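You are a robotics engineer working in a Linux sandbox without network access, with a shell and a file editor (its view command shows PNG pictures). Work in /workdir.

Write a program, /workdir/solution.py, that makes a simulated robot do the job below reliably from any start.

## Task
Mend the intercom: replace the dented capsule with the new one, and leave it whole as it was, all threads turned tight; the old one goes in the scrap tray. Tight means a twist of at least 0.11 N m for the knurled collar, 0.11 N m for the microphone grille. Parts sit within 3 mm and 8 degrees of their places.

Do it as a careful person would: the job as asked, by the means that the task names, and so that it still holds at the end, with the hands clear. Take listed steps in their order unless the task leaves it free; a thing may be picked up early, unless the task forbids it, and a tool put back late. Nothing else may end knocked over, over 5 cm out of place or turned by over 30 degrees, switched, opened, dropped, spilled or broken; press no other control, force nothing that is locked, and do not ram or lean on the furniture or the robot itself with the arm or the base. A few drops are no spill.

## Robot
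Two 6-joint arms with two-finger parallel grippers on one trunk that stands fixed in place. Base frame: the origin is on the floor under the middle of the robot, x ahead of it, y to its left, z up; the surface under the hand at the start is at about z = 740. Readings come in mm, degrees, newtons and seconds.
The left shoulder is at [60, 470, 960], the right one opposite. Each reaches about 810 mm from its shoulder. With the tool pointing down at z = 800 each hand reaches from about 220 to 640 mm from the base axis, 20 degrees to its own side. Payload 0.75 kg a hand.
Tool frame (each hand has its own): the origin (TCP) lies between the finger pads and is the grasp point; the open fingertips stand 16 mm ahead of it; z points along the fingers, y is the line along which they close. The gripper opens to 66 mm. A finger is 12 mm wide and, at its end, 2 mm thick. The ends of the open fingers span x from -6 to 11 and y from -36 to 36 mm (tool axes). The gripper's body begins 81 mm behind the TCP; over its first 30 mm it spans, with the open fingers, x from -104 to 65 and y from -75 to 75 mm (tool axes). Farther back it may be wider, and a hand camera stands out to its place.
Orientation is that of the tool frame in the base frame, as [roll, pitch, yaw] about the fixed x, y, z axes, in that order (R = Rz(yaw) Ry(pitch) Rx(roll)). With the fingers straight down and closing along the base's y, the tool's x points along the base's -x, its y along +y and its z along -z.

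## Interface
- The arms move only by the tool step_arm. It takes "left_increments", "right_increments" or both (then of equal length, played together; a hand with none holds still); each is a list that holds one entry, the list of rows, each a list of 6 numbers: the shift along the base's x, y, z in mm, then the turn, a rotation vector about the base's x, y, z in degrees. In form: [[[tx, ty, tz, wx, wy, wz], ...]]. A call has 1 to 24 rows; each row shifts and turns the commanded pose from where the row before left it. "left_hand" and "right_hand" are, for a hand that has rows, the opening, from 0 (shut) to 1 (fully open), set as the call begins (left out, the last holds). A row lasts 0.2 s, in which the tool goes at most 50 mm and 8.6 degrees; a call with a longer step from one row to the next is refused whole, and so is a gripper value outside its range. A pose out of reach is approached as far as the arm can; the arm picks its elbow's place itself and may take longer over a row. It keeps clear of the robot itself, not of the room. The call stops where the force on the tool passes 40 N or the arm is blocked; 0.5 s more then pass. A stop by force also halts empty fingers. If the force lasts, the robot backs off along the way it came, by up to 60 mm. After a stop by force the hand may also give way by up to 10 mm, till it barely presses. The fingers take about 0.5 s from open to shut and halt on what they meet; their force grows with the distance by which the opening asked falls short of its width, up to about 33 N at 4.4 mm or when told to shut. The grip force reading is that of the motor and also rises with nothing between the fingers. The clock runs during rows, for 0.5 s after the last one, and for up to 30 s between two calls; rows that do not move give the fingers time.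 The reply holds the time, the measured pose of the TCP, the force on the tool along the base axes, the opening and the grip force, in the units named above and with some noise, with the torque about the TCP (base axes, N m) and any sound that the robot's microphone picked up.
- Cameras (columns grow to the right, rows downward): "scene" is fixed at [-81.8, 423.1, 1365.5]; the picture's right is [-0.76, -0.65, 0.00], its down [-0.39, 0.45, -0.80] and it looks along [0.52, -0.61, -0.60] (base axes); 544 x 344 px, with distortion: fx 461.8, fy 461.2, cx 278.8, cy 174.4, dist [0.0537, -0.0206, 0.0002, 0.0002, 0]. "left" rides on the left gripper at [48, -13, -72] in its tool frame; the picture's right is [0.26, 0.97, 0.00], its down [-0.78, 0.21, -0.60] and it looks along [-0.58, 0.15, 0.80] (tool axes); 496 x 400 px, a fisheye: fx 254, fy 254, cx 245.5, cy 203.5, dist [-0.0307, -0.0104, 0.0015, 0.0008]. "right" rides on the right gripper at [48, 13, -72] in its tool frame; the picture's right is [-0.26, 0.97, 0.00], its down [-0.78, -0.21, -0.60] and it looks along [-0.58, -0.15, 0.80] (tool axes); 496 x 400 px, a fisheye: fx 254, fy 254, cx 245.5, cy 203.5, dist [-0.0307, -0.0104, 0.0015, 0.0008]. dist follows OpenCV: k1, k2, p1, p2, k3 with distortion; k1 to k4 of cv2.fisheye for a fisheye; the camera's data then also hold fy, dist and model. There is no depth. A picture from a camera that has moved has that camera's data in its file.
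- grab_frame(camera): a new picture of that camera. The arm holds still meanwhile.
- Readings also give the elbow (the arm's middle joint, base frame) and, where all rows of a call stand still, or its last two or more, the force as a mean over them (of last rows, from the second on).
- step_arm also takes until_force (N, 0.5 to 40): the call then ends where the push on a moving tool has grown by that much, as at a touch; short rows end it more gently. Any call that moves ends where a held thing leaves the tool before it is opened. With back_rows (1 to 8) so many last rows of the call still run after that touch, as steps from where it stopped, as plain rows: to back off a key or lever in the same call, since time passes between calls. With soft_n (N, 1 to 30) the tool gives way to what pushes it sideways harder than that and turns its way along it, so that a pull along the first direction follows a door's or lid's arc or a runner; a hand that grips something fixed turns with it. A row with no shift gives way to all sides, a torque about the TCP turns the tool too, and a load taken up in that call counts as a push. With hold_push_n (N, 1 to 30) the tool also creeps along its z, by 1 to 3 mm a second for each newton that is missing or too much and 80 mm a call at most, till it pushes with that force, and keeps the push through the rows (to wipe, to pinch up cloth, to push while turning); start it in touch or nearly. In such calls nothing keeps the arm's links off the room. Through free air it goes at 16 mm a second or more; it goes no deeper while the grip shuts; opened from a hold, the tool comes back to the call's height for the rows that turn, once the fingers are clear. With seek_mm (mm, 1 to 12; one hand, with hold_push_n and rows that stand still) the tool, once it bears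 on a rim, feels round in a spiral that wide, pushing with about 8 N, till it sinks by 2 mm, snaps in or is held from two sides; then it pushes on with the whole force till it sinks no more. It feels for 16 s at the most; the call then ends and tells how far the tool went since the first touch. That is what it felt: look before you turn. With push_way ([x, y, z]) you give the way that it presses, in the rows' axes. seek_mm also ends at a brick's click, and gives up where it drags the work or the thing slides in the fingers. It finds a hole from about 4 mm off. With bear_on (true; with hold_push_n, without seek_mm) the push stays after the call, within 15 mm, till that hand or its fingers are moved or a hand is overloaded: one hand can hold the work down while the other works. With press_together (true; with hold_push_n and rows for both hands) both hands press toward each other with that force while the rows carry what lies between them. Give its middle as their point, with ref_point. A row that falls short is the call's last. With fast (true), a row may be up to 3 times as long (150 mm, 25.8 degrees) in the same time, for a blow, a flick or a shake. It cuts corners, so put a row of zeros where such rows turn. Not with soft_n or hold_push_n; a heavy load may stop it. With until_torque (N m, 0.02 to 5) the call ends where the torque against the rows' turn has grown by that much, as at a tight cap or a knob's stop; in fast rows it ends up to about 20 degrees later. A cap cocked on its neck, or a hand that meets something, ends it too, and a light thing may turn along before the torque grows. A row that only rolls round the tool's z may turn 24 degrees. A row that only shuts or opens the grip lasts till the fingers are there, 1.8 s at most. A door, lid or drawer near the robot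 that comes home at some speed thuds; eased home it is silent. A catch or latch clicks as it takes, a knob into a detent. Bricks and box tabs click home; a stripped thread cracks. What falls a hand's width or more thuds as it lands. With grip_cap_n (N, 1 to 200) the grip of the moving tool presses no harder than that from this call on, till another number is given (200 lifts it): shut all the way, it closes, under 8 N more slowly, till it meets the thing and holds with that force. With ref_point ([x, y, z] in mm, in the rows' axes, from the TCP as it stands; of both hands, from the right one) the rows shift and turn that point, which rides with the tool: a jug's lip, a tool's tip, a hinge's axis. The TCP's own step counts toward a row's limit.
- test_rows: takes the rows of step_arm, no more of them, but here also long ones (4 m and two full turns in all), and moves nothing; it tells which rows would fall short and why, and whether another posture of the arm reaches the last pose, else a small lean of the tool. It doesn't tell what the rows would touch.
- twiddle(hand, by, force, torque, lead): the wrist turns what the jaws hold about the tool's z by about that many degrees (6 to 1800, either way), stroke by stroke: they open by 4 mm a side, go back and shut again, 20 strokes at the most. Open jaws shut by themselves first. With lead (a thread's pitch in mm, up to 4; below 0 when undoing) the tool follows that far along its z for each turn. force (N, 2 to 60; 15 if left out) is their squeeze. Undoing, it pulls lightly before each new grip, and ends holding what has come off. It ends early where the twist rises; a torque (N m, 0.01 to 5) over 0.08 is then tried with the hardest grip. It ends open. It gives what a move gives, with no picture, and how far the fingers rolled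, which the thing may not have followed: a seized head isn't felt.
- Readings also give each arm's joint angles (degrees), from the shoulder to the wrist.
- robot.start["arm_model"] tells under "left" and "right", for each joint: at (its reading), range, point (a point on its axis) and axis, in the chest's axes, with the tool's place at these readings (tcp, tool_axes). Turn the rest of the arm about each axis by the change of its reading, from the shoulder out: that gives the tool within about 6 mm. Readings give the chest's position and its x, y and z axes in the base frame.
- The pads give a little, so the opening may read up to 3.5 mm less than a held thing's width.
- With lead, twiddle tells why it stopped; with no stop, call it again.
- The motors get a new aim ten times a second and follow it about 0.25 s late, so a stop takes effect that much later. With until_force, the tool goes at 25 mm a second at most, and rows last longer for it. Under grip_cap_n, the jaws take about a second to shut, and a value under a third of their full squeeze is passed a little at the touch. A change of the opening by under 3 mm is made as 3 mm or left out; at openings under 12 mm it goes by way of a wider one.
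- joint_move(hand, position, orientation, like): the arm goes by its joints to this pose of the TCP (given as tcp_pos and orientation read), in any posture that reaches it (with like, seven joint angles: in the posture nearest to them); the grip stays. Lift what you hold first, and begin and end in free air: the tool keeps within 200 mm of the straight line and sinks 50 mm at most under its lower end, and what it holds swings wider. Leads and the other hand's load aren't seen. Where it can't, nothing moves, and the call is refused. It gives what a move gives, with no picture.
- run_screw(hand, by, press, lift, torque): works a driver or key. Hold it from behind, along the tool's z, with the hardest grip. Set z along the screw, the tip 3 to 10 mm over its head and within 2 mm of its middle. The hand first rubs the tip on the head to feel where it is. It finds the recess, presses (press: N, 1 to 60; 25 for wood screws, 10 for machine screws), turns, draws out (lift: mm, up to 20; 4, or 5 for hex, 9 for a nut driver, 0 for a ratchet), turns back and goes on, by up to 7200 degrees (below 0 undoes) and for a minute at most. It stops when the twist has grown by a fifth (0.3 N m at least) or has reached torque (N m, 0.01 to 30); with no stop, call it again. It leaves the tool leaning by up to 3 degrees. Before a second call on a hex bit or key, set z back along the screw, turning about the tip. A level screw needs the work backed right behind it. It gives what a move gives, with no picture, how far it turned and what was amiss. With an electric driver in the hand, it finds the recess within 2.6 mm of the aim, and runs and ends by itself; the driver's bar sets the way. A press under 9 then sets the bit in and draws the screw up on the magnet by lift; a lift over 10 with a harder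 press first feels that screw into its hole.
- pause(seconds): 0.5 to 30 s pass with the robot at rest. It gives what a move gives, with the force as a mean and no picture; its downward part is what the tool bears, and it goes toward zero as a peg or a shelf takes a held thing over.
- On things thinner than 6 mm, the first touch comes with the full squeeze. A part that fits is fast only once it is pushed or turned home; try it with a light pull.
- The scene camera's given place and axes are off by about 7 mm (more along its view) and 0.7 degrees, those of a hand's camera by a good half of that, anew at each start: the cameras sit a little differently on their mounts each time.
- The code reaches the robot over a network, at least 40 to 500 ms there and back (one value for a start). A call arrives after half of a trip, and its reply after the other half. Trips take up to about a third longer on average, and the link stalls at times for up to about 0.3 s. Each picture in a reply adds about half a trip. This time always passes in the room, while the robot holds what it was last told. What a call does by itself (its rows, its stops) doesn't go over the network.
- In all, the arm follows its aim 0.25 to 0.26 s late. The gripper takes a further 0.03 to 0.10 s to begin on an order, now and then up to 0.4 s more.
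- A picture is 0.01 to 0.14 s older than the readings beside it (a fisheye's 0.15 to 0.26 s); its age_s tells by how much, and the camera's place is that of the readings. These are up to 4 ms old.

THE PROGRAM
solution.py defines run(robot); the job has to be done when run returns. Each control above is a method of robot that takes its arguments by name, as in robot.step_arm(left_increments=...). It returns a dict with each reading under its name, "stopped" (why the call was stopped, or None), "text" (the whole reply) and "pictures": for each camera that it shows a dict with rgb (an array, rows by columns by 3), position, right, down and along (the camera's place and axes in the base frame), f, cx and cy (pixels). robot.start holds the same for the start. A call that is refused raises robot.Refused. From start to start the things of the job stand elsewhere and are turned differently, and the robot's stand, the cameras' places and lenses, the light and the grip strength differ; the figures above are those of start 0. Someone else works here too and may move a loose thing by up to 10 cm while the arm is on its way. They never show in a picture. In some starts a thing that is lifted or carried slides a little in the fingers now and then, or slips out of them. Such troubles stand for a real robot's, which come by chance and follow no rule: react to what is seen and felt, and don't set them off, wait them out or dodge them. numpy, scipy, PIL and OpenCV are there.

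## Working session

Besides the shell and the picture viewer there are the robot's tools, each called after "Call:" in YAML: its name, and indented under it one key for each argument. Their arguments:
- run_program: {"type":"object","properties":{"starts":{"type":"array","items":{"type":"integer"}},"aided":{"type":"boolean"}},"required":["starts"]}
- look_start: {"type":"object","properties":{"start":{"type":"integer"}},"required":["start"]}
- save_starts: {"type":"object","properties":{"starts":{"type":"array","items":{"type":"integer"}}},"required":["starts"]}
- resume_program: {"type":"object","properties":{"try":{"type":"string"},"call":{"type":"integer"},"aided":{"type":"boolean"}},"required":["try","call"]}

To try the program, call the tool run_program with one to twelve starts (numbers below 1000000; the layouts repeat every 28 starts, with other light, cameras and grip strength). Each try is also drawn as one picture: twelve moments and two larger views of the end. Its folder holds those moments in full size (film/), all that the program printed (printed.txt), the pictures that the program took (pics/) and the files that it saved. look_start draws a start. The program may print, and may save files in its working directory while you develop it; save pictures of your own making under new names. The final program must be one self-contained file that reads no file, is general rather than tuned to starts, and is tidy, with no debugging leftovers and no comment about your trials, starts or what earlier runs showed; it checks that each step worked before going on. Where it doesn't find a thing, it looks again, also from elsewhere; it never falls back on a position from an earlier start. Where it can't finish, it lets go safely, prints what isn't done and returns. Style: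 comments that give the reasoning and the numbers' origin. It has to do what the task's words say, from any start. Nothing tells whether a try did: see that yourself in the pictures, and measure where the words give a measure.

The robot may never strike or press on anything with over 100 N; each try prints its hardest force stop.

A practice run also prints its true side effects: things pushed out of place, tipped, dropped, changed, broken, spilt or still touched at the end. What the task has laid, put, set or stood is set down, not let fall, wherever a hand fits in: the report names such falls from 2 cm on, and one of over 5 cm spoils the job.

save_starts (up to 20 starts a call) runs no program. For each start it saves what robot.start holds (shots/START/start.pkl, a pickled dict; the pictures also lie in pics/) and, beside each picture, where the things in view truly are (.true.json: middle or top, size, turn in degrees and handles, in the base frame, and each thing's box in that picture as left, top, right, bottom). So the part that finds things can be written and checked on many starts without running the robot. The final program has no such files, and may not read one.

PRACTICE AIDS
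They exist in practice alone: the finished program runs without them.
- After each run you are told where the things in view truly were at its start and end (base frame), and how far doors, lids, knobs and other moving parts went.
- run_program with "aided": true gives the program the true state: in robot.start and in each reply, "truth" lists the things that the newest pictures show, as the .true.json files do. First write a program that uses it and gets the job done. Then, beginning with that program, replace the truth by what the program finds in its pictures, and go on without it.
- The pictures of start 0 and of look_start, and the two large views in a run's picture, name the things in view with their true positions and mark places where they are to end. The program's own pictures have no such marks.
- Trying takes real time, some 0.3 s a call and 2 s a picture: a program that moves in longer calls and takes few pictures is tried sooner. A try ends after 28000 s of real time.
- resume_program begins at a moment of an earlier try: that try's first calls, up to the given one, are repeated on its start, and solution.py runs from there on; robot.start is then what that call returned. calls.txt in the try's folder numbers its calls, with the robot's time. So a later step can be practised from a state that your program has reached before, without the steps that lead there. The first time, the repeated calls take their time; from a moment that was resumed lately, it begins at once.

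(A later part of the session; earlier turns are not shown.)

```bash
cd /workdir && sed -n 200,400p dev/p50_hand.py
```

```text
                        self.loose[part] = seen
                        return
        raise Trouble(f'the {part.name} is nowhere to be seen')

    # ------------------------------------------------------------ taking and letting go

    def close_in(self, body, grip, x, R, see, backs=(50, 12, 0)):
        """Brings the open fingers round a body, looking at it from these distances on the way."""
        for count, back in enumerate(backs + backs[-1:] * 2):
            goal = body.at(grip) - R @ [x, 0, PAD + back]
            if back > 30 and count == 0:
                self.travel(goal, R)
            elif count < len(backs) or norm((goal - self.arm.p) * [1, 1, 0.6]) > (1.6 if back else 0.8):
                self.arm.settle(goal, R, within=1.2 if back else 0.6)
            else:
                break
            body = see(self.arm.look(), body, 22 if back > 30 else 4)
        return body

    def shut(self, part, body):
        """Shuts the fingers on a body, softly first so as not to knock it over."""
        arm = self.arm
        held = body.moved(arm.R.T, -arm.R.T @ arm.p)
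        for _ in range(5):      # under a light squeeze the fingers may take longer than the call
            width = arm.width
            arm.grip(part.shut, min(part.force, 6))
            if arm.width < 2 * body.radius + 1 and (not part.shut or arm.width > width - 1):
                break
        arm.grip(part.shut, part.force)
        # The pads bring it to the middle between them.
        self.held, arm.heard = Body(held.stack, held.foot * [1, 0, 1], held.axis * [1, 0, 1]), ''
        self.check_grip()

    def slipped(self):
        """Every part is over 19 mm thick, and the opening reads 3.5 mm low at most."""
        return self.arm.width < 14 or 'left the tool' in self.arm.heard

    def check_grip(self):
        if self.slipped():
            raise Lost(self.forget())

    def forget(self):
        """Books the held part as lost, somewhere under the hand."""
        part, where = self.held.stack[0][0], self.held.moved(self.arm.R, self.arm.p)
        self.held = None
        if part not in self.on:
            self.loose[part] = self.on_table(Body(where.stack, where.foot))
        return part

    def check_held(self, view):
        """Measures where the part sits in the fingers, in which it may have slid, or swung about the pads."""
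        self.check_grip()
        part, view = self.held.stack[0][0], copy(view)
        # The work is done in tool axes, stretched so that a squashed part is round again.
        squash = np.array([1, min((self.arm.width + 0.7) / (2 * part.radius), 1) if part.shut else 1, 1])
        view.R, view.t = squash[:, None] * self.arm.mount.R, self.arm.mount.t / squash

        def best(swings, radius, tilt):
            guesses = [self.held.moved(E, PAD * UP - E @ (PAD * UP)) for E in (turn(Y * a) for a in swings)]
            return max((search(view, guess, radius, 0, (4, 0.3, 4), (0.1, tilt, 0.1), plane=Y) for guess in guesses),
                       key=lambda body: body.support + body.match)

        seen, swung, axis = best([0], 2, 0.1), best([-24, -12, 0, 12, 24], 9, 5), self.held.axis
        self.note = seen, swung, self.held
        # A free fit of the lean is only good to 2 degrees, so it must be clearly better, and clearly different.
        if swung.support > seen.support + 0.12:
            if angle(swung.axis, axis) > 4:
                seen, axis = swung, swung.axis
            else:
                seen = fit(view, Body(seen.stack, swung.middle - axis * seen.height / 2, axis), (4, 0.3, 4), 0.1, (), (2, 1.5))
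        if seen.match > MATCH - 0.1:
            self.held = Body(seen.stack, seen.foot * [1, 0, 1], axis * [1, 0, 1])
        elif painted(view, self.held.coat(view)) < 0.1 and part.shut:      # these fingers don't close on the loss
            raise Lost(self.forget())

    def held_lean(self):
        """By how much the held part leans when the tool is upright, counted as in pose."""
        return float(np.degrees(np.arctan2(-self.held.axis[0], -self.held.axis[2])))

    def let_go(self, back=45.):
        arm, where = self.arm, self.held.moved(self.arm.R, self.arm.p)
        arm.relax()
        arm.grip(self.held.stack[0][0].opening)
        self.held = None
        if back:
            arm.go(arm.p - back * arm.R[:, 2], pace=8)
        return where

    def pick(self, part, carrier=None, wanted=0.):
        """Takes a loose part from the table, or from the carrier that it sits on, with the hand leaning as wanted.

        One that does not stand upright is taken with the hand leaning toward its top, as far as
        there is room, so that it can be set down more upright.
        """
        owner = carrier or part
        body = self.loose[owner]
        base = dict(body.stack)[part]
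        tipped = angle(body.axis, UP)
        if tipped < 30:
            body = Body(body.stack, body.foot)
            turns = [(cost + 20 * abs(lean - wanted), yaw, lean)
                     for cost, yaw in self.yaws(body.foot) for lean in (0, -15, -30, -45)]
        elif tipped > 150:
            turns = [(cost + 60 * (lean < 1), yaw, lean) for cost, yaw in self.yaws(body.foot) for lean in (LEANS[1], 0, -20, -40)]
        else:
            yaw = heading(body.axis)
            turns = [(0, yaw, LEANS[1])] + [(60 + 2 * abs(lean), yaw + flip, lean) for flip in (0, 180) for lean in range(-30, 31, 10)]
        _, _, R = self.choose([(cost, body.at(base + part.grip) - pose(*turn_) @ [part.x, 0, PAD], pose(*turn_))
                               for cost, *turn_ in turns], part.opening, owner)
        self.arm.grip(part.opening)
        tilt = 0.2 if tipped < 30 and R[2, 2] < -0.99 else 3.
        x, backs = (part.x, (50, 12, 0)) if tilt < 1 else (1., (50, 22, 10))
        body = self.close_in(body, base + part.grip, x, R, lambda view, body, radius: self.see(view, body, radius, tilt), backs)
        # Here fingertips and gripper come within 5 mm of the table, so the last of the way is felt.
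        if backs[-1] and self.arm.feel(body.at(base + part.grip) - R @ [x, 0, PAD], R):
            self.arm.relax()
        if carrier:
            self.loose[carrier], body = Body(carrier, body.foot), Body(part, body.at(base), body.axis)
        else:
            del self.loose[part]
        self.shut(part, body)
        self.arm.go(self.arm.p + 30 * UP, pace=3 if carrier else 8)
        self.check_held(self.arm.look())

    def set_down(self):
        """Sets the held part on a free place: upright, or else on its side where it can be righted."""
        part, lean = self.held.stack[0][0], self.held_lean()
        side = angle(resting(self.held.stack, 0)[-1].axis, UP)
        tipped = next((t for t in (0, side, -side, 180, -180) if LEANS[0] - 8 < t - lean < LEANS[1] + 8), lean)
        easy = abs(tipped) < 1 and abs(lean) < 20
        options = []
        for rank, spot in enumerate(self.spots(40 if easy else 70)[:120:4]):
            # A leaning hand lies across the arm's line: there the wrist is far from straight.
            yaws = self.yaws(spot)[::2] if easy else [(0, self.arm.bearing(spot) + off) for off in (-90, 90)]
            for cost, yaw in yaws:
                R = pose(yaw, tipped - lean)
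                p = self.resting_at(spot, R)
                if tipped:
                    laid = self.held.moved(R, p)
                    next_R = pose(heading(laid.axis), LEANS[1])
                    cost += 5 * self.crowding(laid.at(part.grip) - next_R @ [part.x, 0, PAD], next_R, part.opening)
                options.append((cost + 2 * rank, p, R))
        _, p, R = self.choose(options, part.opening)
        self.lower_at(p, R, 8 if easy else 16)
        self.loose[part] = self.on_table(self.let_go())

    def lower_at(self, p, R, doubt):
        """Lowers the held part till it touches, within doubt mm of the TCP's being at p."""
        self.travel(p + UP * (doubt + 15), R)
        before = self.held.moved(R, p).lowest()
        self.check_held(self.arm.look())
        p = p + UP * (before - self.held.moved(R, p).lowest())
        self.arm.settle(p + UP * doubt, R, within=1.5)
        self.arm.feel(p - UP * (3 if self.held.stack[0][0].shut else doubt), R)

    def stand_up(self, part):
        """Ends with the part standing upright on the table."""
        for _ in range(6):
            if not self.held:
                if angle(self.loose[part].axis, UP) < 30:
                    return
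                self.pick(part)
            self.set_down()
            self.review(part)
        raise Trouble(f'the {part.name} does not stay upright')

    def review(self, part):
        """Looks how a loose part lies, and searches for it if it is gone."""
        body = self.loose[part]
        self.arm.grip(OPEN)
        seen = self.inspect(body.stack, body.middle)
        if seen:
            self.loose[part] = seen
        else:
            self.locate(part, body.middle)

    def fetch(self, part):
        """Ends with the part in the fingers, upright and in line with the tool."""
        for _ in range(5):
            if not self.held:
                self.pick(part)
            if abs(self.held_lean()) < 6:
                return
            self.stand_up(part)
        raise Trouble(f'the {part.name} could not be taken upright')
```

```bash
cd /workdir && sed -n 1,270p dev/p60_job.py
```

```text
# ---------------------------------------------------------------- the job

TABLE = 740.        # the table's height as the task gives it; the microphone's foot then tells it better
WORK = 562.         # the farthest from the shoulder at which an upright tool can rise over the microphone
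FAR = 700.          # the farthest at which a hand that leans by 30 degrees sets a thing in the tray
NECK = 50.          # the height at which the stand itself is taken
TRIES = 8           # of each step
TIGHT = 0.21        # N m over the running twist: 0.11 is asked, and the wrist's friction varies by 0.06


class Job(Hand):
    """The steps of the repair."""

    def __init__(self, robot):
        super().__init__(robot)
        self.views = self.home = None       # the survey's pictures; the microphone's own place and turn
        self.turned = {}                    # degrees by which each threaded part has been screwed on

    def survey(self):
        """Finds the microphone, measures the arm against it, and maps the table."""
        arm = self.arm
        self.idle.sync()
        self.idle.rest()
        arm.wake()
        views, found, stack = [], [], BARE + [(GRILLE, GRILLE.seat)]
        # From 270 mm up, the first three pictures cover the table; the others are for a second try.
        for count, place in enumerate(((370, -400), (370, -170), (310, 10), (430, -250), (280, -250), (250, 0))):
            arm.go([*place, TABLE + 270], DOWN)
            views.append(arm.look())
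            found += [body for body in find_mic(views[-1], stack, TABLE) if body.match > 0.7]
            if found and count >= 2:
                break
        else:
            raise Trouble('the microphone is nowhere to be seen')
        self.foot = max(found, key=lambda body: body.match).foot
        self.measure_arm()
        self.map_table(views)
        self.home = self.foot, self.button()

    def measure_arm(self):
        """Measures slack and lean. The microphone stands upright, so what lean it seems to have is the tool's."""
        arm = self.arm
        self.look_down(self.foot, 200)
        arm.measure_slack()
        for height, radius in ((200, 35), (160, 8), (150, 3)):
            view = self.look_down(self.foot, height)
            seen = self.see(view, self.mic(), radius, 3.)
            fix, p = swing(seen.axis, UP), view.tool[1]
            arm.tilt = turn(UP * arm.bearing(p)).T @ turn_of(fix @ arm.lean(p))
            self.foot = p + fix @ (seen.foot - p)

    def map_table(self, views):
        """Places the survey pictures anew, now that the lean is known, and finds the flat things."""
        arm, errors, weights = self.arm, [], []
        views = [arm.placed(view) for view in views]
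        # The bearing at which they show the microphone tells how far the tool is turned about the vertical.
        for view in views:
            seen, p = search(view, self.mic(), 25, tilt=1), view.tool[1]
            if seen.match > 0.6:
                errors.append(wrap(heading(self.foot - p) - heading(view.on_plane(view.project(seen.foot), self.foot) - p)))
                weights.append(norm(flat(self.foot - p)) ** 2)
        arm.tilt = turn_of(turn(UP * np.dot(errors, weights) / (sum(weights) + 60 ** 2)) @ turn(arm.tilt))
        self.views = [arm.placed(view) for view in views]
        self.table = Table(self.views, self.foot)
        self.tray = find_slab(self.views, 'red', (120, 90), self.table.z + 12)[1:]

    def button(self):
        """The bearing of the stand's button, which tells how the stand is turned."""
        for yaw in (0, 120, -120):
            view = self.look_down(self.foot, 160, yaw)
            bearing = button_bearing(view, self.see_mic(view, 15).foot)
            if bearing is not None:
                return bearing
        raise Trouble('the button of the microphone is not to be seen')

    def find_new(self):
        """The new capsule is on its green board or beside it. It gets righted before anything is opened."""
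        if NEW not in self.loose and not self.held:
            self.locate(NEW, find_slab(self.views, 'green', (80, 80), self.table.z + 8)[1])
        self.stand_up(NEW)

    # ------------------------------------------------------------ at the microphone

    def close_on_mic(self, height, x, R, backs):
        return self.close_in(self.mic(), height, x, R, lambda view, _, radius: self.see_mic(view, radius), backs)

    def drag(self, goal, degrees=0.):
        """Slides and turns the closed microphone, held by its neck: that is too low to tip it, and loosens nothing."""
        arm = self.arm
        far = max(self.foot, goal, key=lambda p: norm(p - arm.shoulder))
        poses = [(lean, pose(arm.bearing(far), -lean)) for lean in range(0, 41, 5)]
        _, _, R = self.choose([(lean, far + NECK * UP - PAD * R[:, 2], R) for lean, R in poses], OPEN, STAND)
        arm.grip(OPEN)
        self.close_on_mic(NECK + 0., 3, R, (110, 70, 35, 0))
        self.touched = True
        arm.grip(0, 6)
        arm.grip(0)
        arm.go(arm.p + flat(goal - self.foot), turn(UP * np.clip(degrees, -90, 90)) @ arm.R, pace=3, spin=4, learn=0.)
        self.foot = flat(goal) + UP * self.foot[2]
        arm.relax()
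        arm.grip(OPEN)
        arm.go(arm.p - 100 * arm.R[:, 2], pace=8)
        self.see_mic(self.look_down(self.foot, 170), 20)

    def draw_near(self):
        """Brings a microphone that stands too far out within reach; it is put back in the end."""
        for _ in range(3):
            out = flat(self.foot - self.arm.shoulder)
            if norm(out) < WORK:
                return
            self.drag(self.foot - unit(out) * (norm(out) - WORK + 12))
        raise Trouble('the microphone stays out of reach')

    def put_back(self):
        for _ in range(4):
            turned = wrap(self.home[1] - self.button())
            if norm(flat(self.home[0] - self.foot)) < 15 and abs(turned) < 12:
                return
            self.drag(self.home[0], turned)
        raise Trouble('the microphone does not stay where it stood')

    def grasp(self, part, roll=0., near=False, up=0.):
        """Takes hold of a part on the stand, up mm over its seat, with the last joint at this angle."""
        arm = self.arm
        arm.grip(part.opening)
        if near:
            arm.roll(roll - arm.q[5])
        mic = self.close_on_mic(part.seat + up + part.grip, part.x, pose(arm.bearing(self.foot) - roll),
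                                (0,) if near else (max(50, part.height - part.grip + 30), 12, 0))
        stack = [(OLD, 0), (RING, RING.seat - OLD.seat)] if part is OLD else part
        self.touched = True
        self.shut(part, Body(stack, mic.at(part.seat + up)))

    def lift_off(self):
        """Lifts the held part clear if it is free.

        Friction in the joints hides the microphone's weight, so the picture has to tell whether
        the hand has risen from the stand or taken it along.
        """
        arm, start, foot, on = self.arm, self.arm.p, self.foot, self.on
        arm.go(start + 11 * UP, pace=2, learn=0.)
        for degrees in (-12, 12):       # a twist frees what only binds by friction
            arm.rock(degrees * UP, arm.aim[0] + arm.aim[1] @ self.held.foot)
        self.check_grip()
        self.on = [part for part in on if part not in dict(self.held.stack)]
        view = arm.look()
        others = [self.held.moved(*view.tool)]
        seen = max((search(view, self.mic().moved(np.eye(3), share * (arm.p - start)), 3, tilt=2, others=others)
                    for share in (0, 0.5, 1)), key=lambda body: body.support)
        self.note = arm.p[2] - start[2], seen.foot[2] - foot[2], seen.support
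        if (arm.p - start)[2] - (seen.foot - foot)[2] < 3.5:
            self.on = on
            arm.go(start, pace=2, learn=0.)
            return False
        arm.go(flat(start) + UP * (foot[2] + self.mic().height + 12 + self.held.foot[2]), pace=5)
        view = arm.look()
        self.check_held(view)
        self.see_mic(view, 4)
        return True

    def unscrew(self, part):
        """Turns it off in strokes. The threads have two turns, so a lift is tried from the third stroke on."""
        arm = self.arm
        for stroke in range(8):
            self.grasp(part, ROLL, stroke > 0)
            if stroke == 0:
                # The stand alone holds only about 0.2 N m on the mat; pressing on it adds to that.
                start = arm.p, arm.R_read
                for load in (10, 18, 26):
                    arm.push(-load, start)
                    arm.roll(-60)
                    if self.twist(4) > -0.14:
                        break
                arm.push(0, start)
            arm.roll(-ROLL - arm.q[5])
            if stroke >= 2 and self.lift_off():
                return
            self.let_go(0)
        raise Trouble(f'the {part.name} does not come off')

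    def pull(self):
        """Works the old capsule loose by rocking it under a pull. A pull alone would lift the whole microphone."""
        arm = self.arm
        self.grasp(OLD)
        start = arm.p, arm.R_read
        for force, size in ((4, 2), (4, 3), (7, 3), (7, 4), (7, 5)):
            arm.push(force, start)
            axis, pivot, now = arm.R[:, 0], arm.aim[0] - 26 * UP, 0
            for goal in (size, -size) * 3:
                if 'pop' not in arm.heard:
                    arm.rock(axis * (goal - now), pivot)
                    now = goal
            arm.rock(axis * -now, pivot)
            if 'pop' in arm.heard:
                break
        if not self.lift_off():
            raise Trouble('the dented capsule does not come out')

    def take_off(self, part):
        """The ring comes off on the old capsule, where it keeps its shape and is easy to take again."""
        if part in self.on:
            if part is OLD:
                self.pull()
            elif part is FILTER:
                self.grasp(part)
                if not self.lift_off():
                    raise Trouble('the pop filter does not come off')
            else:
                self.unscrew(part)
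        if self.held:
            self.set_down()

    def lower_on(self, part, aside):
        """Centres the held part over the stand by sight, but for `aside`, and lowers it; tells if it got to its place."""
        arm, top = self.arm, self.mic().height

        def over(height):
            return self.foot + aside + UP * height - R @ self.held.foot

        for gap in (25, 10, 3, 3):
            R = pose(arm.bearing(self.foot), -self.held_lean())
            if gap > 20:
                self.travel(over(top + gap), R)
            else:
                arm.settle(over(top + gap), R, 1.2 if gap > 5 else 0.5, self.held.foot)
            view = arm.look()
            self.check_held(view)
            self.see_mic(view, 22 if gap > 20 else 3)
        self.touched = True
        # The tool strays by 2 mm or more on a long way down, so it is centred again just over the close fit.
        if part.entry < top - 2 and self.work_down(over(part.entry + 3), R):
            arm.settle(over(part.entry + 3), R, 0.5, self.held.foot)
        # Heights at a touch are good to about 1 mm.
        return self.work_down(over(part.seat + part.thread + 1.8), R, 4.3 if part.shut else 8)

    def work_down(self, p, R, beyond=0.):
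        """Lowers the held part to a place, and on till it touches, by so many mm at most; tells if it got there.

        Where it catches on a rim, it is stirred under a light push, each time in a wider circle.
        """
        arm = self.arm
        for radius in (0.5, 2.5, 4, None):
            touched = arm.feel(p - UP * beyond, R, 2.)
            self.note = 'short', arm.p[2] - p[2] + 1.8
            if touched and radius and arm.p[2] > p[2]:
                arm.push(-5, (p, arm.lean(p).T @ R))
                arm.stir(radius)
                self.note = 'stirred', arm.p[2] - p[2] + 1.8
            self.check_grip()
            if not touched or arm.p[2] < p[2]:
                return True
        return False

    def press_home(self):
        """Presses harder step by step till the capsule snaps in. The robot itself stops at 40 N."""
        arm, start = self.arm, (self.arm.p, self.arm.R_read)
        for force in range(10, 43, 4):
            if arm.push(-force, start) or 'snap' in arm.heard:
                break
        arm.relax()
        # Without the sound, a light pull has to tell.
        return 'snap' in arm.heard or not self.lift_off()

    def put_on(self, part):
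        """Sets a part on the stand and looks whether it sits in its place."""
        arm = self.arm
        if part not in self.on:
            if part is RING and not self.held and RING not in self.loose:
                self.stand_up(OLD)
                self.pick(RING, OLD)
```

```bash
cd /workdir && sed -n 270,510p dev/p60_job.py; cat dev/dbg.py dev/go.py dev/b11.py
```

```text
                self.pick(RING, OLD)
            else:
                self.fetch(part)
            # Where sight is off by a little, it is so each time: later tries aim 1 mm to each side.
            for aside in (0 * X, 0 * X, X, Y, -X, -Y):
                if self.lower_on(part, aside):
                    break
                arm.go(flat(arm.p) + UP * (self.foot[2] + self.mic().height + 12 + self.held.foot[2]), pace=5, learn=0.)
            else:
                raise Trouble(f'the {part.name} does not go on')
            self.on.append(part)
        elif part is NEW:
            self.grasp(part)
        if part is NEW and not self.press_home():
            raise Trouble('the new capsule does not snap in')
        for _ in range(3):
            if self.held:
                self.let_go()
            up = self.seat_gap(part)
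            if part is RING or up < part.thread + 3:       # the collar takes the ring along to its seat
                return
            self.grasp(part, up=up)
            arm.feel(arm.p - UP * (up + 3), arm.R)
        raise Trouble(f'the {part.name} does not sit in its place')

    def seat_gap(self, part):
        view = self.look_down(self.foot, self.mic().height + 30)
        self.see_mic(view, 6)
        up = self.sitting(view, part)
        if up is None:
            self.on.remove(part)
            self.loose[part] = self.on_table(Body(part, self.foot))
            raise Lost(part)
        return up

    def twist(self, count):
        """The torque against tightening, as a mean: one reading has a noise of 0.025 N m."""
        readings = [self.arm.torque[2]]
        for _ in range(count - 1):
            self.arm.send([self.arm.aim])
            readings.append(self.arm.torque[2])
        return float(np.mean(readings))

    def tighten(self, part):
        """Screws it down in steps, reading the twist after each.

        Once it is seated, the twist rises over 20 to 40 degrees, and then the thread is at its end.
        """
        arm, running, firm = self.arm, [], 0
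        for stroke in range(7):
            self.grasp(part, -ROLL, stroke > 0)
            arm.push(-14)       # keeps the stand from turning along below 0.4 N m
            step = 15.
            while arm.q[5] < ROLL:
                arm.roll(step)
                self.turned[part] += step
                self.check_grip()
                base = np.clip(np.median(running or [0.05]), 0, 0.08)
                twist = self.twist(1)
                if twist > base + 0.08:
                    twist = self.twist(6)
                else:
                    running.append(twist)
                # If the stand slides after all, the twist stays level; 0.16 N m is then enough.
                firm = firm + step if twist > base + 0.16 else 0
                if twist > base + TIGHT or firm > 35:
                    self.let_go()
                    return
                step = float(np.clip((base + TIGHT - twist) / 0.012, 4, 15))
            self.let_go(0)
        raise Trouble(f'the {part.name} does not get tight')

    def screw_on(self, part):
        """A thread that gets tight in under half of its two turns has gone on cocked."""
        if part not in self.on or part not in self.turned:
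            self.turned[part] = 0.
        self.put_on(part)
        self.tighten(part)
        if self.turned[part] < 360:
            self.take_off(part)
            raise Trouble(f'the {part.name} went on cocked')
        self.seat_gap(part)

    # ------------------------------------------------------------ the scrap tray

    def reaching(self, arm, spot, most):
        """Ways to set the held part on a spot, as (cost, TCP, axes), with the hand leaning out by so much at most."""
        turns = [(off, lean) for off in (-60, -30, -15, 0, 15, 30, 60) for lean in range(0, most + 1, 10)]
        return [(lean + abs(off) / 5, self.resting_at(spot, R), R)
                for off, lean in turns for R in [pose(arm.bearing(spot) + off, -lean)]]

    def over_tray(self):
        """A pose that sets the held capsule on the tray's floor, which is 4 mm thick."""
        middle, yaw = self.tray
        return self.choose([(cost + 1.5 * norm([x, y]), p, R) for x in (-20, 0, 20) for y in (-10, 0, 10)
                            for cost, p, R in self.reaching(self.arm, middle + turn(UP * yaw) @ [x, y, -8], 40)], OLD.opening)[1:]

    def pass_on(self):
        """Sets the old capsule down where the other hand has room for it, and goes on with that one."""
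        arm, options = self.arm, []
        if self.held or norm(flat(self.loose[OLD].middle - self.idle.shoulder)) > WORK:
            if not self.held:
                self.stand_up(OLD)
                self.pick(OLD, wanted=-15)      # then it is near enough upright with the hand leaning by 0 to 30 degrees
            spots = self.spots(30, FAR - 20)
            for spot in spots[np.argsort(np.linalg.norm(spots - self.idle.shoulder, axis=1))][:150:3]:
                taking = min(cost + self.crowding(p, R, OLD.opening, arm=self.idle) for cost, p, R in self.reaching(self.idle, spot, 30))
                options += [(cost + taking + 3 * angle(R @ self.held.axis, UP), p, R) for cost, p, R in self.reaching(arm, spot, 30)]
            self.lower_at(*self.choose(options, OLD.opening)[1:], 14)
            self.loose[OLD] = self.on_table(self.let_go())
        self.clear()
        arm.rest()
        self.arm, self.idle = self.idle, arm
        self.arm.wake()
        self.measure_arm()
        self.review(OLD)

    def see_tray(self, view):
        share, *tray = find_slab([view], 'red', (120, 90), self.table.z + 12)
        self.note = 'tray', share, tray[0] - self.tray[0]
        if share > 0.4:     # it scores about 0.9 in plain view, the button or a drawing under 0.2
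            self.tray = tray
        return share > 0.4

    def in_tray(self, point):
        return bool((np.abs((point - self.tray[0]) @ turn(UP * self.tray[1]))[:2] < (55, 40)).all())

    def scrap(self):
        if norm(flat(self.tray[0] - self.arm.shoulder)) > max(FAR, norm(flat(self.tray[0] - self.idle.shoulder))):
            self.pass_on()
        if not any(self.see_tray(self.look_down(self.tray[0] + [x, y, 0], 220))
                   for x, y in ((0, 0), (0, -120), (0, 120), (-120, 0))):
            raise Trouble('the scrap tray is nowhere to be seen')
        if not self.held:
            if self.in_tray(self.loose[OLD].middle):
                return
            self.pick(OLD)
        # A leaning tool is read differently, so the tray is measured once more from that pose.
        p, R = self.over_tray()
        self.travel(p - 70 * R[:, 2] + 30 * UP, R)
        if not self.see_tray(self.arm.look()):
            raise Trouble('the scrap tray is not where it was')
        self.lower_at(*self.over_tray(), 16)
        self.loose[OLD] = self.let_go(60)
        found = find(self.arm.look(), OLD, self.table.z + 4, self.in_tray)
        self.note = 'scrapped', *[x for b in found[:1] for x in (b.middle, b.match)]
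        if not found or found[0].match < MATCH:
            raise Trouble('the dented capsule is not to be seen in the tray')

    # ------------------------------------------------------------ the whole

    def steps(self):
        return ([('survey the table', self.survey), ('find the new capsule', self.find_new),
                 ('bring the microphone within reach', self.draw_near)]
                + [(f'take off the {part.name}', partial(self.take_off, part)) for part in (GRILLE, FILTER, COLLAR, OLD)]
                + [(f'put on the {part.name}', partial(self.screw_on if part.thread else self.put_on, part))
                   for part in (NEW, RING, COLLAR, FILTER, GRILLE)]
                + [('leave the microphone in its place', self.put_back), ('scrap the dented capsule', self.scrap)])

    def clear(self):
        """Lets go of what is fast on the stand, and lifts the hand over everything."""
        arm = self.arm
        arm.sag, arm.slack = arm.usual
        arm.relax()
        if self.held and self.held.stack[0][0] in self.on:
            self.let_go(0)
        elif self.held and self.slipped():
            self.forget()
        if not self.held and arm.width < 30:
            arm.grip(45)
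        arm.go(flat(arm.p) + UP * max(arm.p[2], self.safe_height()), pace=6, learn=0.)

    def find_again(self):
        """Finds the microphone; if someone else has moved it, its new place is the one to leave it in."""
        for offset in ((0, 0), (0, -110), (0, 110), (-110, 0), (110, 0)):
            view = self.look_down(self.foot + [*offset, 0], 210)
            found = [body for body in find_mic(view, self.mic().stack, self.table.z) if body.match > 0.6]
            if found:
                foot, self.foot = self.foot, max(found, key=lambda body: body.match).foot
                if norm(self.foot - foot) > 20 and not self.touched:
                    self.home = self.foot, self.button()
                return
        raise Trouble('the microphone is nowhere to be seen')

    def take_stock(self):
        """After a mishap, looks where everything is."""
        self.clear()
        self.arm.sync()
        self.find_again()
        if self.held:
            return
        view = self.look_down(self.foot, 140)
        self.see_mic(view, 15)
        for part in list(self.loose):
            if any(part in layer for layer in STACKING[len(self.on):][:1]) and self.sitting(view, part) is not None:
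                self.on += [shape for shape, _ in self.loose.pop(part).stack]
                continue
            self.review(part)

    def attempt(self, step):
        """Each step starts from whatever state it finds, so it can be tried again after a mishap."""
        for self.tries in range(TRIES):
            try:
                if self.tries and self.table:
                    self.take_stock()
                return step()
            except (Trouble, self.arm.robot.Refused) as trouble:
                if self.tries == TRIES - 1:
                    raise
                print(f'Trying again, since {trouble}.')

    def withdraw(self):
        """Sets down what is still held, and leaves the hand over everything."""
        self.clear()
        if self.held:
            self.set_down()
            self.clear()


def run(robot):
    job = Job(robot)
    steps = job.steps()
    try:
        while steps:
            job.attempt(steps[0][1])
            del steps[0]
        print('The intercom is mended.')
    except (Trouble, robot.Refused) as trouble:
        print(f'Giving up, since {trouble}. Not done: {"; ".join(name for name, _ in steps)}.')
    try:
        if job.table:
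            job.attempt(job.withdraw)
    except (Trouble, robot.Refused) as trouble:
        print(f'The hand could not be withdrawn, since {trouble}.')

import pickle, sys, traceback, io
np.set_printoptions(precision=1,suppress=True,linewidth=200)
LOG=open('log.txt','w')
def log(*a): print(*a,file=LOG,flush=True)
SHAPES={k:v for k,v in globals().items() if isinstance(v,Shape)}
class Spy:
    def __init__(s,r): s.r=r; s.start=r.start; s.Refused=r.Refused; s.truth=r.start.get('truth'); s.n=0; s.t=0; s.T={}
    def __getattr__(s,k):
        f=getattr(s.r,k)
        def g(**a):
            o=f(**a); s.n+=1; s.t=o.get('time',s.t)
            if k=='grab_frame':
                s.truth=o.get('truth',s.truth); s.T.update({t['name']:t for t in s.truth or [] if 'centre' in t})
            ex=[l for l in o.get('text','').split('\n') if not l.startswith(('left_','right_','chest','time','stops so far')) and 'joints allow' not in l]
            if ex and k!='test_rows' and (k!='grab_frame' or any('heard' in l for l in ex)): log('   >>',s.n,k,' | '.join(ex)[:200])
            return o
        return g
class P(pickle.Pickler):
    def persistent_id(s,o):
        if isinstance(o,Spy): return 'robot'
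        if isinstance(o,Shape): return [k for k,v in SHAPES.items() if v is o][0]
        if isinstance(o,type) and o.__name__ in('View','Body','Table','Arm','Mount','Job'): return o.__name__
class U(pickle.Unpickler):
    def persistent_load(s,k): return s.robot if k=='robot' else globals()[k]
def tr(robot,*names):
    return ' '.join(f"[{t['name'][:7]} {' '.join(str(int(c)) for c in t['centre'])} y{t.get('yaw') or 0:.0f} t{t.get('tilt')}]" for t in robot.truth or [] if 'centre' in t and any(n in t['name'] for n in names))
def wrapm(cls,name,after):
    f=getattr(cls,name)
    def g(s,*a,**k):
        r=f(s,*a,**k); after(s,r,*a,**k); return r
    setattr(cls,name,g)
def _look(a,v):
    d={k:x for k,x in v.__dict__.items() if k not in('smooth','tint','maps')}; d['rgb']=d['rgb'].astype('uint8'); d.update(truth=a.robot.truth,width=a.width,q=a.q,mount=(a.mount.R,a.mount.t),grey=a.mount.grey,tilt=a.tilt)
    pickle.dump(d,open(f'{a.robot.n}.view','wb'))
wrapm(Arm,'look',_look)
def nm(b): return '+'.join(getattr(s,'name','mic')[:6] for s,_ in (b.stack[:1] if b.stack[0][0] is STAND else b.stack))
def tl(b): return turn_of(swing(UP,b.axis))[:2]
_see=Hand.see
def see(s,view,body,radius,tilt=.5):
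    global MATCH
    m,MATCH=MATCH,-1
    try: r=_see(s,view,body,radius,tilt)
    finally: MATCH=m
    log(f'  {s.arm.robot.n} see',nm(body),r.foot,'d',r.at(r.height-10)-body.at(r.height-10),'tilt',tl(r),f'{r.support:.2f} {r.match:.2f}')
    if r.match<MATCH: raise Lost(body.stack[0][0])
    return r
Hand.see=see
wrapm(Hand,'check_held',lambda s,r,v:log(f'  {s.arm.robot.n} held',nm(s.held),s.held.foot,f'{s.held_lean():.1f} w',s.arm.width,' '.join(f'<{b.foot-s.note[2].foot} {np.degrees(np.arctan2(-b.axis[0],-b.axis[2])):.0f} {b.support:.2f} {b.match:.2f}>' for b in s.note[:2]),tr(s.arm.robot,s.held.stack[0][0].name)))
wrapm(Hand,'shut',lambda s,r,*a:log(f'  {s.arm.robot.n} shut',nm(s.held),s.held.foot,'w',s.arm.width,'p',s.arm.p,'q',s.arm.q[3:]))
wrapm(Hand,'choose',lambda s,r,*a,**k:log(f'  choose {r[0]:.0f}',r[1],f'yaw {heading(r[2][:,1])-90:.0f} lean {np.degrees(np.arcsin(r[2][2,0])):.0f}'))
wrapm(Hand,'inspect',lambda s,r,st,p:log(f'  {s.arm.robot.n} inspect',nm(Body(st,UP)),p,'->',*([r.middle,f'tilt {angle(r.axis,UP):.0f} gap {r.lowest()-s.table.z:.0f} {r.match:.2f}'] if r else ['none']),tr(s.arm.robot,Body(st,UP).stack[0][0].name)))
wrapm(Hand,'locate',lambda s,r,p,*a:log(f'  {s.arm.robot.n} located',p.name,s.loose[p].middle,tl(s.loose[p]),f'{s.loose[p].match:.2f}',tr(s.arm.robot,p.name)))
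wrapm(Hand,'let_go',lambda s,r,*a:log(f'  {s.arm.robot.n} let go',nm(r),r.foot,tl(r)))
def _sa(s,k,v):
    if k=='note' and isinstance(v[0],float): log(f'  {s.arm.robot.n} lift',np.array(v[:2]),f'{v[2]:.2f}')
    if k=='note' and isinstance(v[0],str): log(f'  {s.arm.robot.n}',*[np.round(x,2) if not isinstance(x,str) else x for x in v])
    object.__setattr__(s,k,v)
Job.__setattr__=_sa
_feel=Arm.feel
def feel(a,goal,R,step=1.5):
    p0=a.p; f=a.follow; rec=[]
    def fo(path,**k):
        r=f(path,**k); d=a.p-a.chain(path[-1])[0]; rec.append(f'{d[2]:.1f}/{a.force[2]:.0f}'); a.lat=d[:2]; return r
    a.follow=fo
    try: r=_feel(a,goal,R,step)
    finally: del a.follow
    log(f'  {a.robot.n} feel',r,f'{p0[2]:.1f}->{a.p[2]:.1f} of {goal[2]:.1f}',' '.join(rec[-9:]),'lat',a.lat); return r
Arm.feel=feel
wrapm(Arm,'push',lambda a,r,f,*x:f and log(f'  {a.robot.n} push',f,r,a.p,'F',a.force))
wrapm(Job,'lower_on',lambda s,r,p,*a:log(f'  lowered {r} sag',np.round(s.arm.sag-s.arm.usual[0],2).tolist(),np.round(s.arm.slack-s.arm.usual[1],2).tolist()))
TW=[]
wrapm(Job,'twist',lambda s,r,c:TW.append(f'{r*100:.0f}'+('*' if c>1 else '')))
wrapm(Job,'unscrew',lambda s,r,p:(log('  twist',' '.join(TW)),TW.clear()))
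wrapm(Job,'tighten',lambda s,r,p:(log('  twist',len(TW),' '.join(TW)),TW.clear()))
wrapm(Job,'measure_arm',lambda s,r:log('  arm',s.arm.hand,s.arm.tilt,np.round(s.arm.slack,2).tolist(),s.foot))
wrapm(Job,'survey',lambda s,r:log('  tilt',s.arm.tilt,'slack',np.round(s.arm.slack,2).tolist(),'foot',s.foot,'tray',s.tray,'home',s.home[1]))
_print=print
def print(*a,**k):
    if 'file' not in k: log('!!',ROBOT[0].n,*a); a=(ROBOT[0].n,)+a
    _print(*a,**k)
ROBOT=[None]
def fill(job):
    a=job.arm; a.__dict__.setdefault('usual',(a.sag,a.slack))
    for k,v in Job(a.robot).__dict__.items(): job.__dict__.setdefault(k,v)
def drive(robot,state=None,until=99):
    robot=ROBOT[0]=Spy(robot); first=0
    if state:
        u=U(open(state,'rb')); u.robot=robot; job,first,robot.n,keep=u.load(); robot.start.update(keep); fill(job)
    else: job=Job(robot)
    for k,(name,step) in list(enumerate(job.steps()))[first:until]:
        job.arm.reply={'text':''}
        P(open(f'step{k}_{robot.n}.pkl','wb')).dump((job,k,robot.n,{'arm_model':robot.start['arm_model']}))
        log(f'== {k} {name} call {robot.n} t {robot.t:.0f}',tr(robot,'intercom mic'))
        try: job.attempt(step) if hasattr(job,'attempt') else step()
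        except Exception as e:
            log(traceback.format_exc()[-600:], TW); print('FAILED',k,name,repr(e)); job.arm.look(); return job
    job.arm.look(); log('== end',robot.n,robot.t,tr(robot,'')); print('done',robot.n,round(robot.t)); return job
def run(robot): drive(robot)
def run(robot):
    job=drive(robot,None,7); arm=job.arm; rng=np.random.default_rng(int(abs(job.foot[1])*10))
    for k,part in enumerate([GRILLE,COLLAR,FILTER,OLD,NEW]*2):
        log(f'== {20+k} drop {part.name} call {arm.robot.n}')
        P(open(f'step{20+k}_{arm.robot.n}.pkl','wb')).dump((job,20+k,arm.robot.n,{'arm_model':robot.start['arm_model']}))
        try:
            job.attempt(partial(job.fetch,part))
            spots=job.spots(40); spot=spots[rng.integers(min(len(spots),80))]; lean=0 if k<5 else -50
            job.travel(flat(spot)+UP*job.safe_height(),pose(arm.bearing(spot)+(90 if lean else 0),lean))
            p,R=arm.aim; v=unit(flat(job.foot-spot))*(0 if lean else 14)
            arm.send([(p+v*i,R) for i in range(1,4)],right_hand=1.)
            job.forget(); log('  dropped at',arm.p)
            job.take_stock()
            job.attempt(partial(job.stand_up,part))
        except Exception as e:
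            log(traceback.format_exc()[-500:]); print('FAILED',k,part.name,repr(e)); job.clear(); job.loose.pop(part,None) if not job.held else None
    job.look_down(job.foot,250); log('== end',tr(arm.robot,''))
```

```bash
cd /workdir && ls runs | tail -20; cat tools/lg.sh; cat tools/ed.py; cat tools/mk.py; cat tools/sm.py; W=220 tools/lg.sh 065 15 1 2 | head -60; W=220 tools/lg.sh 065 20 1 2 | head -60
```

```text
061_start14
061_start15
061_start17
061_start19
061_start22
061_start26
062_start12
063_start12
064_start12
064_start13
064_start15
064_start16
064_start17
064_start22
064_start23
064_start26
065_start15
065_start18
065_start20
065_start21
#!/bin/bash
# lg.sh RUN START [from-step] [to-step]
awk -v a=${3:-0} -v b=${4:-99} '/^== /{k=$2} (k>=a&&k<=b)||k=="end"' /workdir/runs/$1_start$2/log.txt | sed -E 's/\[ +/[/g; s/ +\]/]/g; s/  +/ /g; s/\. /.0 /g' | cut -c1-${W:-170}
class Ed:
    def __init__(s,name):
        import glob; s.f=glob.glob(f'/workdir/dev/{name}*.py')[0]; s.s=open(s.f).read()
    def sub(s,a,b):
        assert s.s.count(a)==1,(s.s.count(a),a); s.s=s.s.replace(a,b); s.save(); return s
    def between(s,a,b,new):
        i=s.s.index(a); j=s.s.index(b,i) if b else len(s.s); s.s=s.s[:i]+new+s.s[j:]; s.save(); return s
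    def save(s): open(s.f,'w').write(s.s)
import sys,glob
s=''.join(open(f).read() for f in sorted(glob.glob('/workdir/dev/p[0-9][0-9]_*.py')))
for f in sys.argv[1:]: s+='\n'+open('/workdir/dev/'+f+'.py').read()
compile(s,'s','exec'); open('/workdir/solution.py','w').write(s)
import sys,glob,re,os,pickle,numpy as np
for d in sorted(glob.glob(f'/workdir/runs/{sys.argv[1]}_start*'),key=lambda d:int(d.split('start')[1])):
    L=open(d+'/log.txt').read(); n=int(d.split('start')[1]); out=[]
    def T(line):
        return {m[0].strip():(np.array([float(x) for x in m[1:4]]),float(m[4]),m[5]) for m in re.findall(r'\[(.{7}) (-?\d+) (-?\d+) (-?\d+) y(-?\d+) t(\w+)\]',line)}
    heads=[l for l in L.split('\n') if l.startswith('== ')]; e=T(heads[-1]) if 'end' in heads[-1] else {}
    if 'dented' in e and 'scrap t' in e:
        a=np.radians(e['scrap t'][1]); v=e['dented'][0]-e['scrap t'][0]; out.append(f"tray {v[0]*np.cos(a)+v[1]*np.sin(a):.0f},{-v[0]*np.sin(a)+v[1]*np.cos(a):.0f} z{e['dented'][0][2]:.0f}")
    out.append('lift '+' '.join(f'{float(a)-float(b):.0f}' for a,b in re.findall(r'lift \[ *(\S+) +(\S+?) *\]',L)))
    sh=[' '.join(('~' if k[1]=='t' else '')+f'{float(v):.0f}' for k,v in re.findall(r'(short|stirred) (-?[\d.]+)\n',b+'\n')) for b in L.split('\n== ')]; out.append('short '+'|'.join(s for s in sh if s))
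    out.append('sit '+' '.join(f"{m[0][0]}{float(m[1]):.0f}/{m[2][1:]}" for m in re.findall(r'sit (\w+)[\w ]* \[.* (\S+?) *\] \S+ (\S+)',L)))
    out.append('tw '+' '.join(f"{m[0]}:{m[1].split()[-1]}" for m in re.findall(r'twist (\d+) (.*)',L)))
    out.append('snap '+' '.join(re.findall(r'heard: snap\n.*push -(\d+)',L)))
    print(n,'; '.join(out))
    for l in L.split('\n'):
        if (l.startswith('!!') and ' done ' not in l) or ('>>' in l and not re.search('heard: (pop|snap)$',l)): print('     ',l.strip()[:130])
== 1 find the new capsule call 28 t 46 [interco 345 -91 778 y-41 t0]
 35 inspect new ca [384.2 -233.7 746.5] -> [385.1 -232.3 749.1] tilt 98 gap -3 0.57 [new cap 384 -234 752 y-111 t98]
 35 located new capsule [385.1 -232.3 749.1] [13.1 -97.2] 0.57 [new cap 384 -234 752 y-111 t98]
 choose 0 [376.3 -233.5 756.3] yaw -172 lean 36
 42 see new ca [395.7 -213.1 756.4] d [-4.6 16.8 5.1] tilt [14.9 -96.8] 0.61 0.57
 46 see new ca [395.9 -214.7 753.7] d [0.1 -1.8 -1.6] tilt [15.4 -93.9] 0.61 0.55
 62 see new ca [396.2 -217.5 753.5] d [0.2 -2.9 -0.1] tilt [15.5 -93.6] 0.62 0.65
 66 see new ca [395.7 -215.7 754.3] d [-0.5 1.6 0.6] tilt [16.6 -93.9] 0.64 0.68
 75 see new ca [395.9 -215.2 753.9] d [0.2 0.8 -0.2] tilt [15.2 -93.5] 0.58 0.63
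 83 feel False 769.5->760.0 of 760.9 -0.3/-5 -1.3/3 -1.4/3 -0.9/3 -0.3/3 -0.8/3 -0.1/3 -0.9/4 lat [-0.0 -0.7]
 85 shut new ca [14.9 -0.0 18.4] w 23.9 p [375.1 -218.1 760.1] q [-97.1 28.2 -43.5]
 87 held new ca [13.0 -0.0 17.3] 58.7 w 23.9 <[-1.8 -0.1 -1.1] 59 0.46 0.58> <[-2.3 0.1 -0.5] 63 0.53 0.63> [new cap 383 -232 782 y-114 t98]
 choose 117 [295.8 -235.6 760.1] yaw -224 lean -59
 93 held new ca [12.8 -0.0 18.7] 58.7 w 23.9 <[-0.3 -0.0 1.4] 59 0.48 0.61> <[0.1 -0.0 1.] 60 0.53 0.64> [new cap 304 -228 789 y-65 t8]
 110 feel True 777.0->757.6 of 744.6 0.1/3 0.0/4 -0.0/3 0.5/2 0.3/2 -0.1/3 -0.3/4 -0.2/6 1.2/7 lat [-1.0 1.5]
 113 let go new ca [288.3 -227.3 737.] [0.2 0.1]
 119 inspect new ca [288.3 -227.4 755.5] -> [305.4 -220.9 747.4] tilt 0 gap -8 0.64 [new cap 304 -226 755 y-65 t0]
== 2 bring the microphone within reach call 119 t 176 [interco 345 -91 778 y-41 t0]
== end 472 714.4 [interco 339 -99 778 y-37 t0] [shock r 516 -398 752 y10 t0] [new cap 304 -226 755 y-65 t0] [knurled 430 -352 750 y8 t0] [microph 470 -143 768 y-1 t0] [dented 516 -399 755 y9 t0] [capsule 458 -250 748 y-8
!! 472 done 472 714
== end [interco 339 -99 778 y-37 t0] [pop fil 483 -502 751 y-97 t0] [new cap 347 -87 979 y21 t63] [knurled 404 -468 750 y-8 t0] [microph 668 -340 765 y-29 t90] [capsule 458 -250 748 y-83 t0] [interco 662 -98 873 y-95 t0]
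== 1 find the new capsule call 28 t 48 [interco 347 -182 778 y-85 t0]
 35 inspect new ca [352.8 -399.4 745.2] -> [353.1 -392.6 749.6] tilt 98 gap -2 0.61 [new cap 351 -396 752 y94 t98]
 35 located new capsule [353.1 -392.6 749.6] [13.3 -97.3] 0.61 [new cap 351 -396 752 y94 t98]
 choose 60 [350.1 -393.0 760.6] yaw -172 lean 0
 42 see new ca [366.4 -390.5 754.8] d [-1.9 -0.2 2.8] tilt [14.3 -97.7] 0.77 0.81
 44 see new ca [366.3 -390.0 754.4] d [-0.1 0.5 -0.4] tilt [14.7 -97.5] 0.73 0.78
 46 see new ca [366.1 -389.9 753.8] d [-0.2 0.1 -0.7] tilt [14.6 -97.9] 0.67 0.73
 54 feel False 773.2->761.4 of 762.4 -0.4/2 -1.9/2 -1.3/3 -0.3/3 -0.4/3 -0.9/3 -0.5/2 -1.0/3 lat [0.4 0.5]
 56 shut new ca [15.9 0.0 7.6] w 24.0 p [350.4 -391.3 761.3] q [-8.4 27.6 -164.8]
 58 held new ca [15.5 0.0 6.9] 99.0 w 24.0 <[-0.4 0.3 -0.7] 99 0.63 0.69> <[-0.5 0.2 -0.1] 98 0.74 0.75> [new cap 352 -394 782 y95 t98]
 choose 0 [395.0 -545.0 760.9] yaw -103 lean -1
 65 held new ca [15.5 0.0 6.8] 99.0 w 24.0 <[0.1 0.3 -0.1] 99 0.65 0.73> <[-0.0 0.2 0.4] 98 0.75 0.77> [new cap 395 -546 781 y164 t96]
 78 feel True 777.4->762.5 of 744.8 0.9/2 0.4/3 1.4/2 0.8/2 1.8/3 1.8/3 2.2/2 1.3/3 2.9/8 lat [4.6 -0.8]
 81 let go new ca [403.3 -530.9 755.4] [95.7 -20.9]
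 86 inspect new ca [400.0 -545.9 751.6] -> [402.2 -546.7 750.5] tilt 99 gap -1 0.73 [new cap 400 -548 752 y164 t98]
 choose 0 [400.5 -555.4 757.7] yaw -101 lean 36
 92 see new ca [391.3 -530.1 748.4] d [-14.0 1.6 -4.9] tilt [98.1 -19.6] 0.53 0.53
 94 see new ca [392.0 -529.9 748.7] d [0.8 -0.1 1.6] tilt [94.4 -18.3] 0.61 0.57
 97 see new ca [392.2 -530.1 748.5] d [0.3 -0.2 -0.1] tilt [94.2 -18.] 0.58 0.65
 105 feel False 764.1->754.8 of 755.2 -1.1/2 -0.7/2 0.2/3 -0.0/3 -0.5/2 -0.7/3 -1.1/2 -0.4/4 lat [-0.8 -0.5]
 107 shut new ca [15.0 0.0 18.9] w 23.9 p [386.9 -551.7 754.1] q [40.5 50.4 36.]
 109 held new ca [14.8 0.0 17.8] 66.4 w 23.9 <[-0.6 0.2 0.8] 60 0.38 0.57> <[-0.2 0.1 -1.1] 66 0.53 0.62> [new cap 399 -546 782 y166 t98]
!! 109 Trying again, since there is no room for the hand.
!! 117 Trying again, since there is no room for the hand.
!! 122 Trying again, since there is no room for the hand.
!! 127 Trying again, since there is no room for the hand.
!! 132 Trying again, since there is no room for the hand.
!! 137 Trying again, since there is no room for the hand.
!! 142 Trying again, since there is no room for the hand.
lution.py", line 1828, in attempt
 return step()
 File "solution.py", line 1433, in find_new
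 self.stand_up(NEW)
 ~~~~~~~~~~~~~^^^^^
 File "solution.py", line 1329, in stand_up
 self.set_down()
 ~~~~~~~~~~~~~^^
 File "solution.py", line 1309, in set_down
 _, p, R = self.choose(options, part.opening)
 ~~~~~~~~~~~^^^^^^^^^^^^^^^^^^^^^^^
 File "solution.py", line 1888, in g
 r=f(s,*a,**k); after(s,r,*a,**k); return r
 File "solution.py", line 1040, in choose
 raise Trouble('there is no room for the hand')
<run_path>.Trouble: there is no room for the hand
 []
!! 147 FAILED 1 find the new capsule Trouble('there is no room for the hand')
== end [interco 347 -182 778 y-85 t0] [new cap 356 -173 981 y-37 t63] [microph 347 -182 831 y-85 t0] [interco 608 -214 873 y-91 t0] [capsule 425 -363 748 y-86 t0] [scrap t 415 56 751 y-76 t0] [t-shirt 548 305 751 y0 tNon
```

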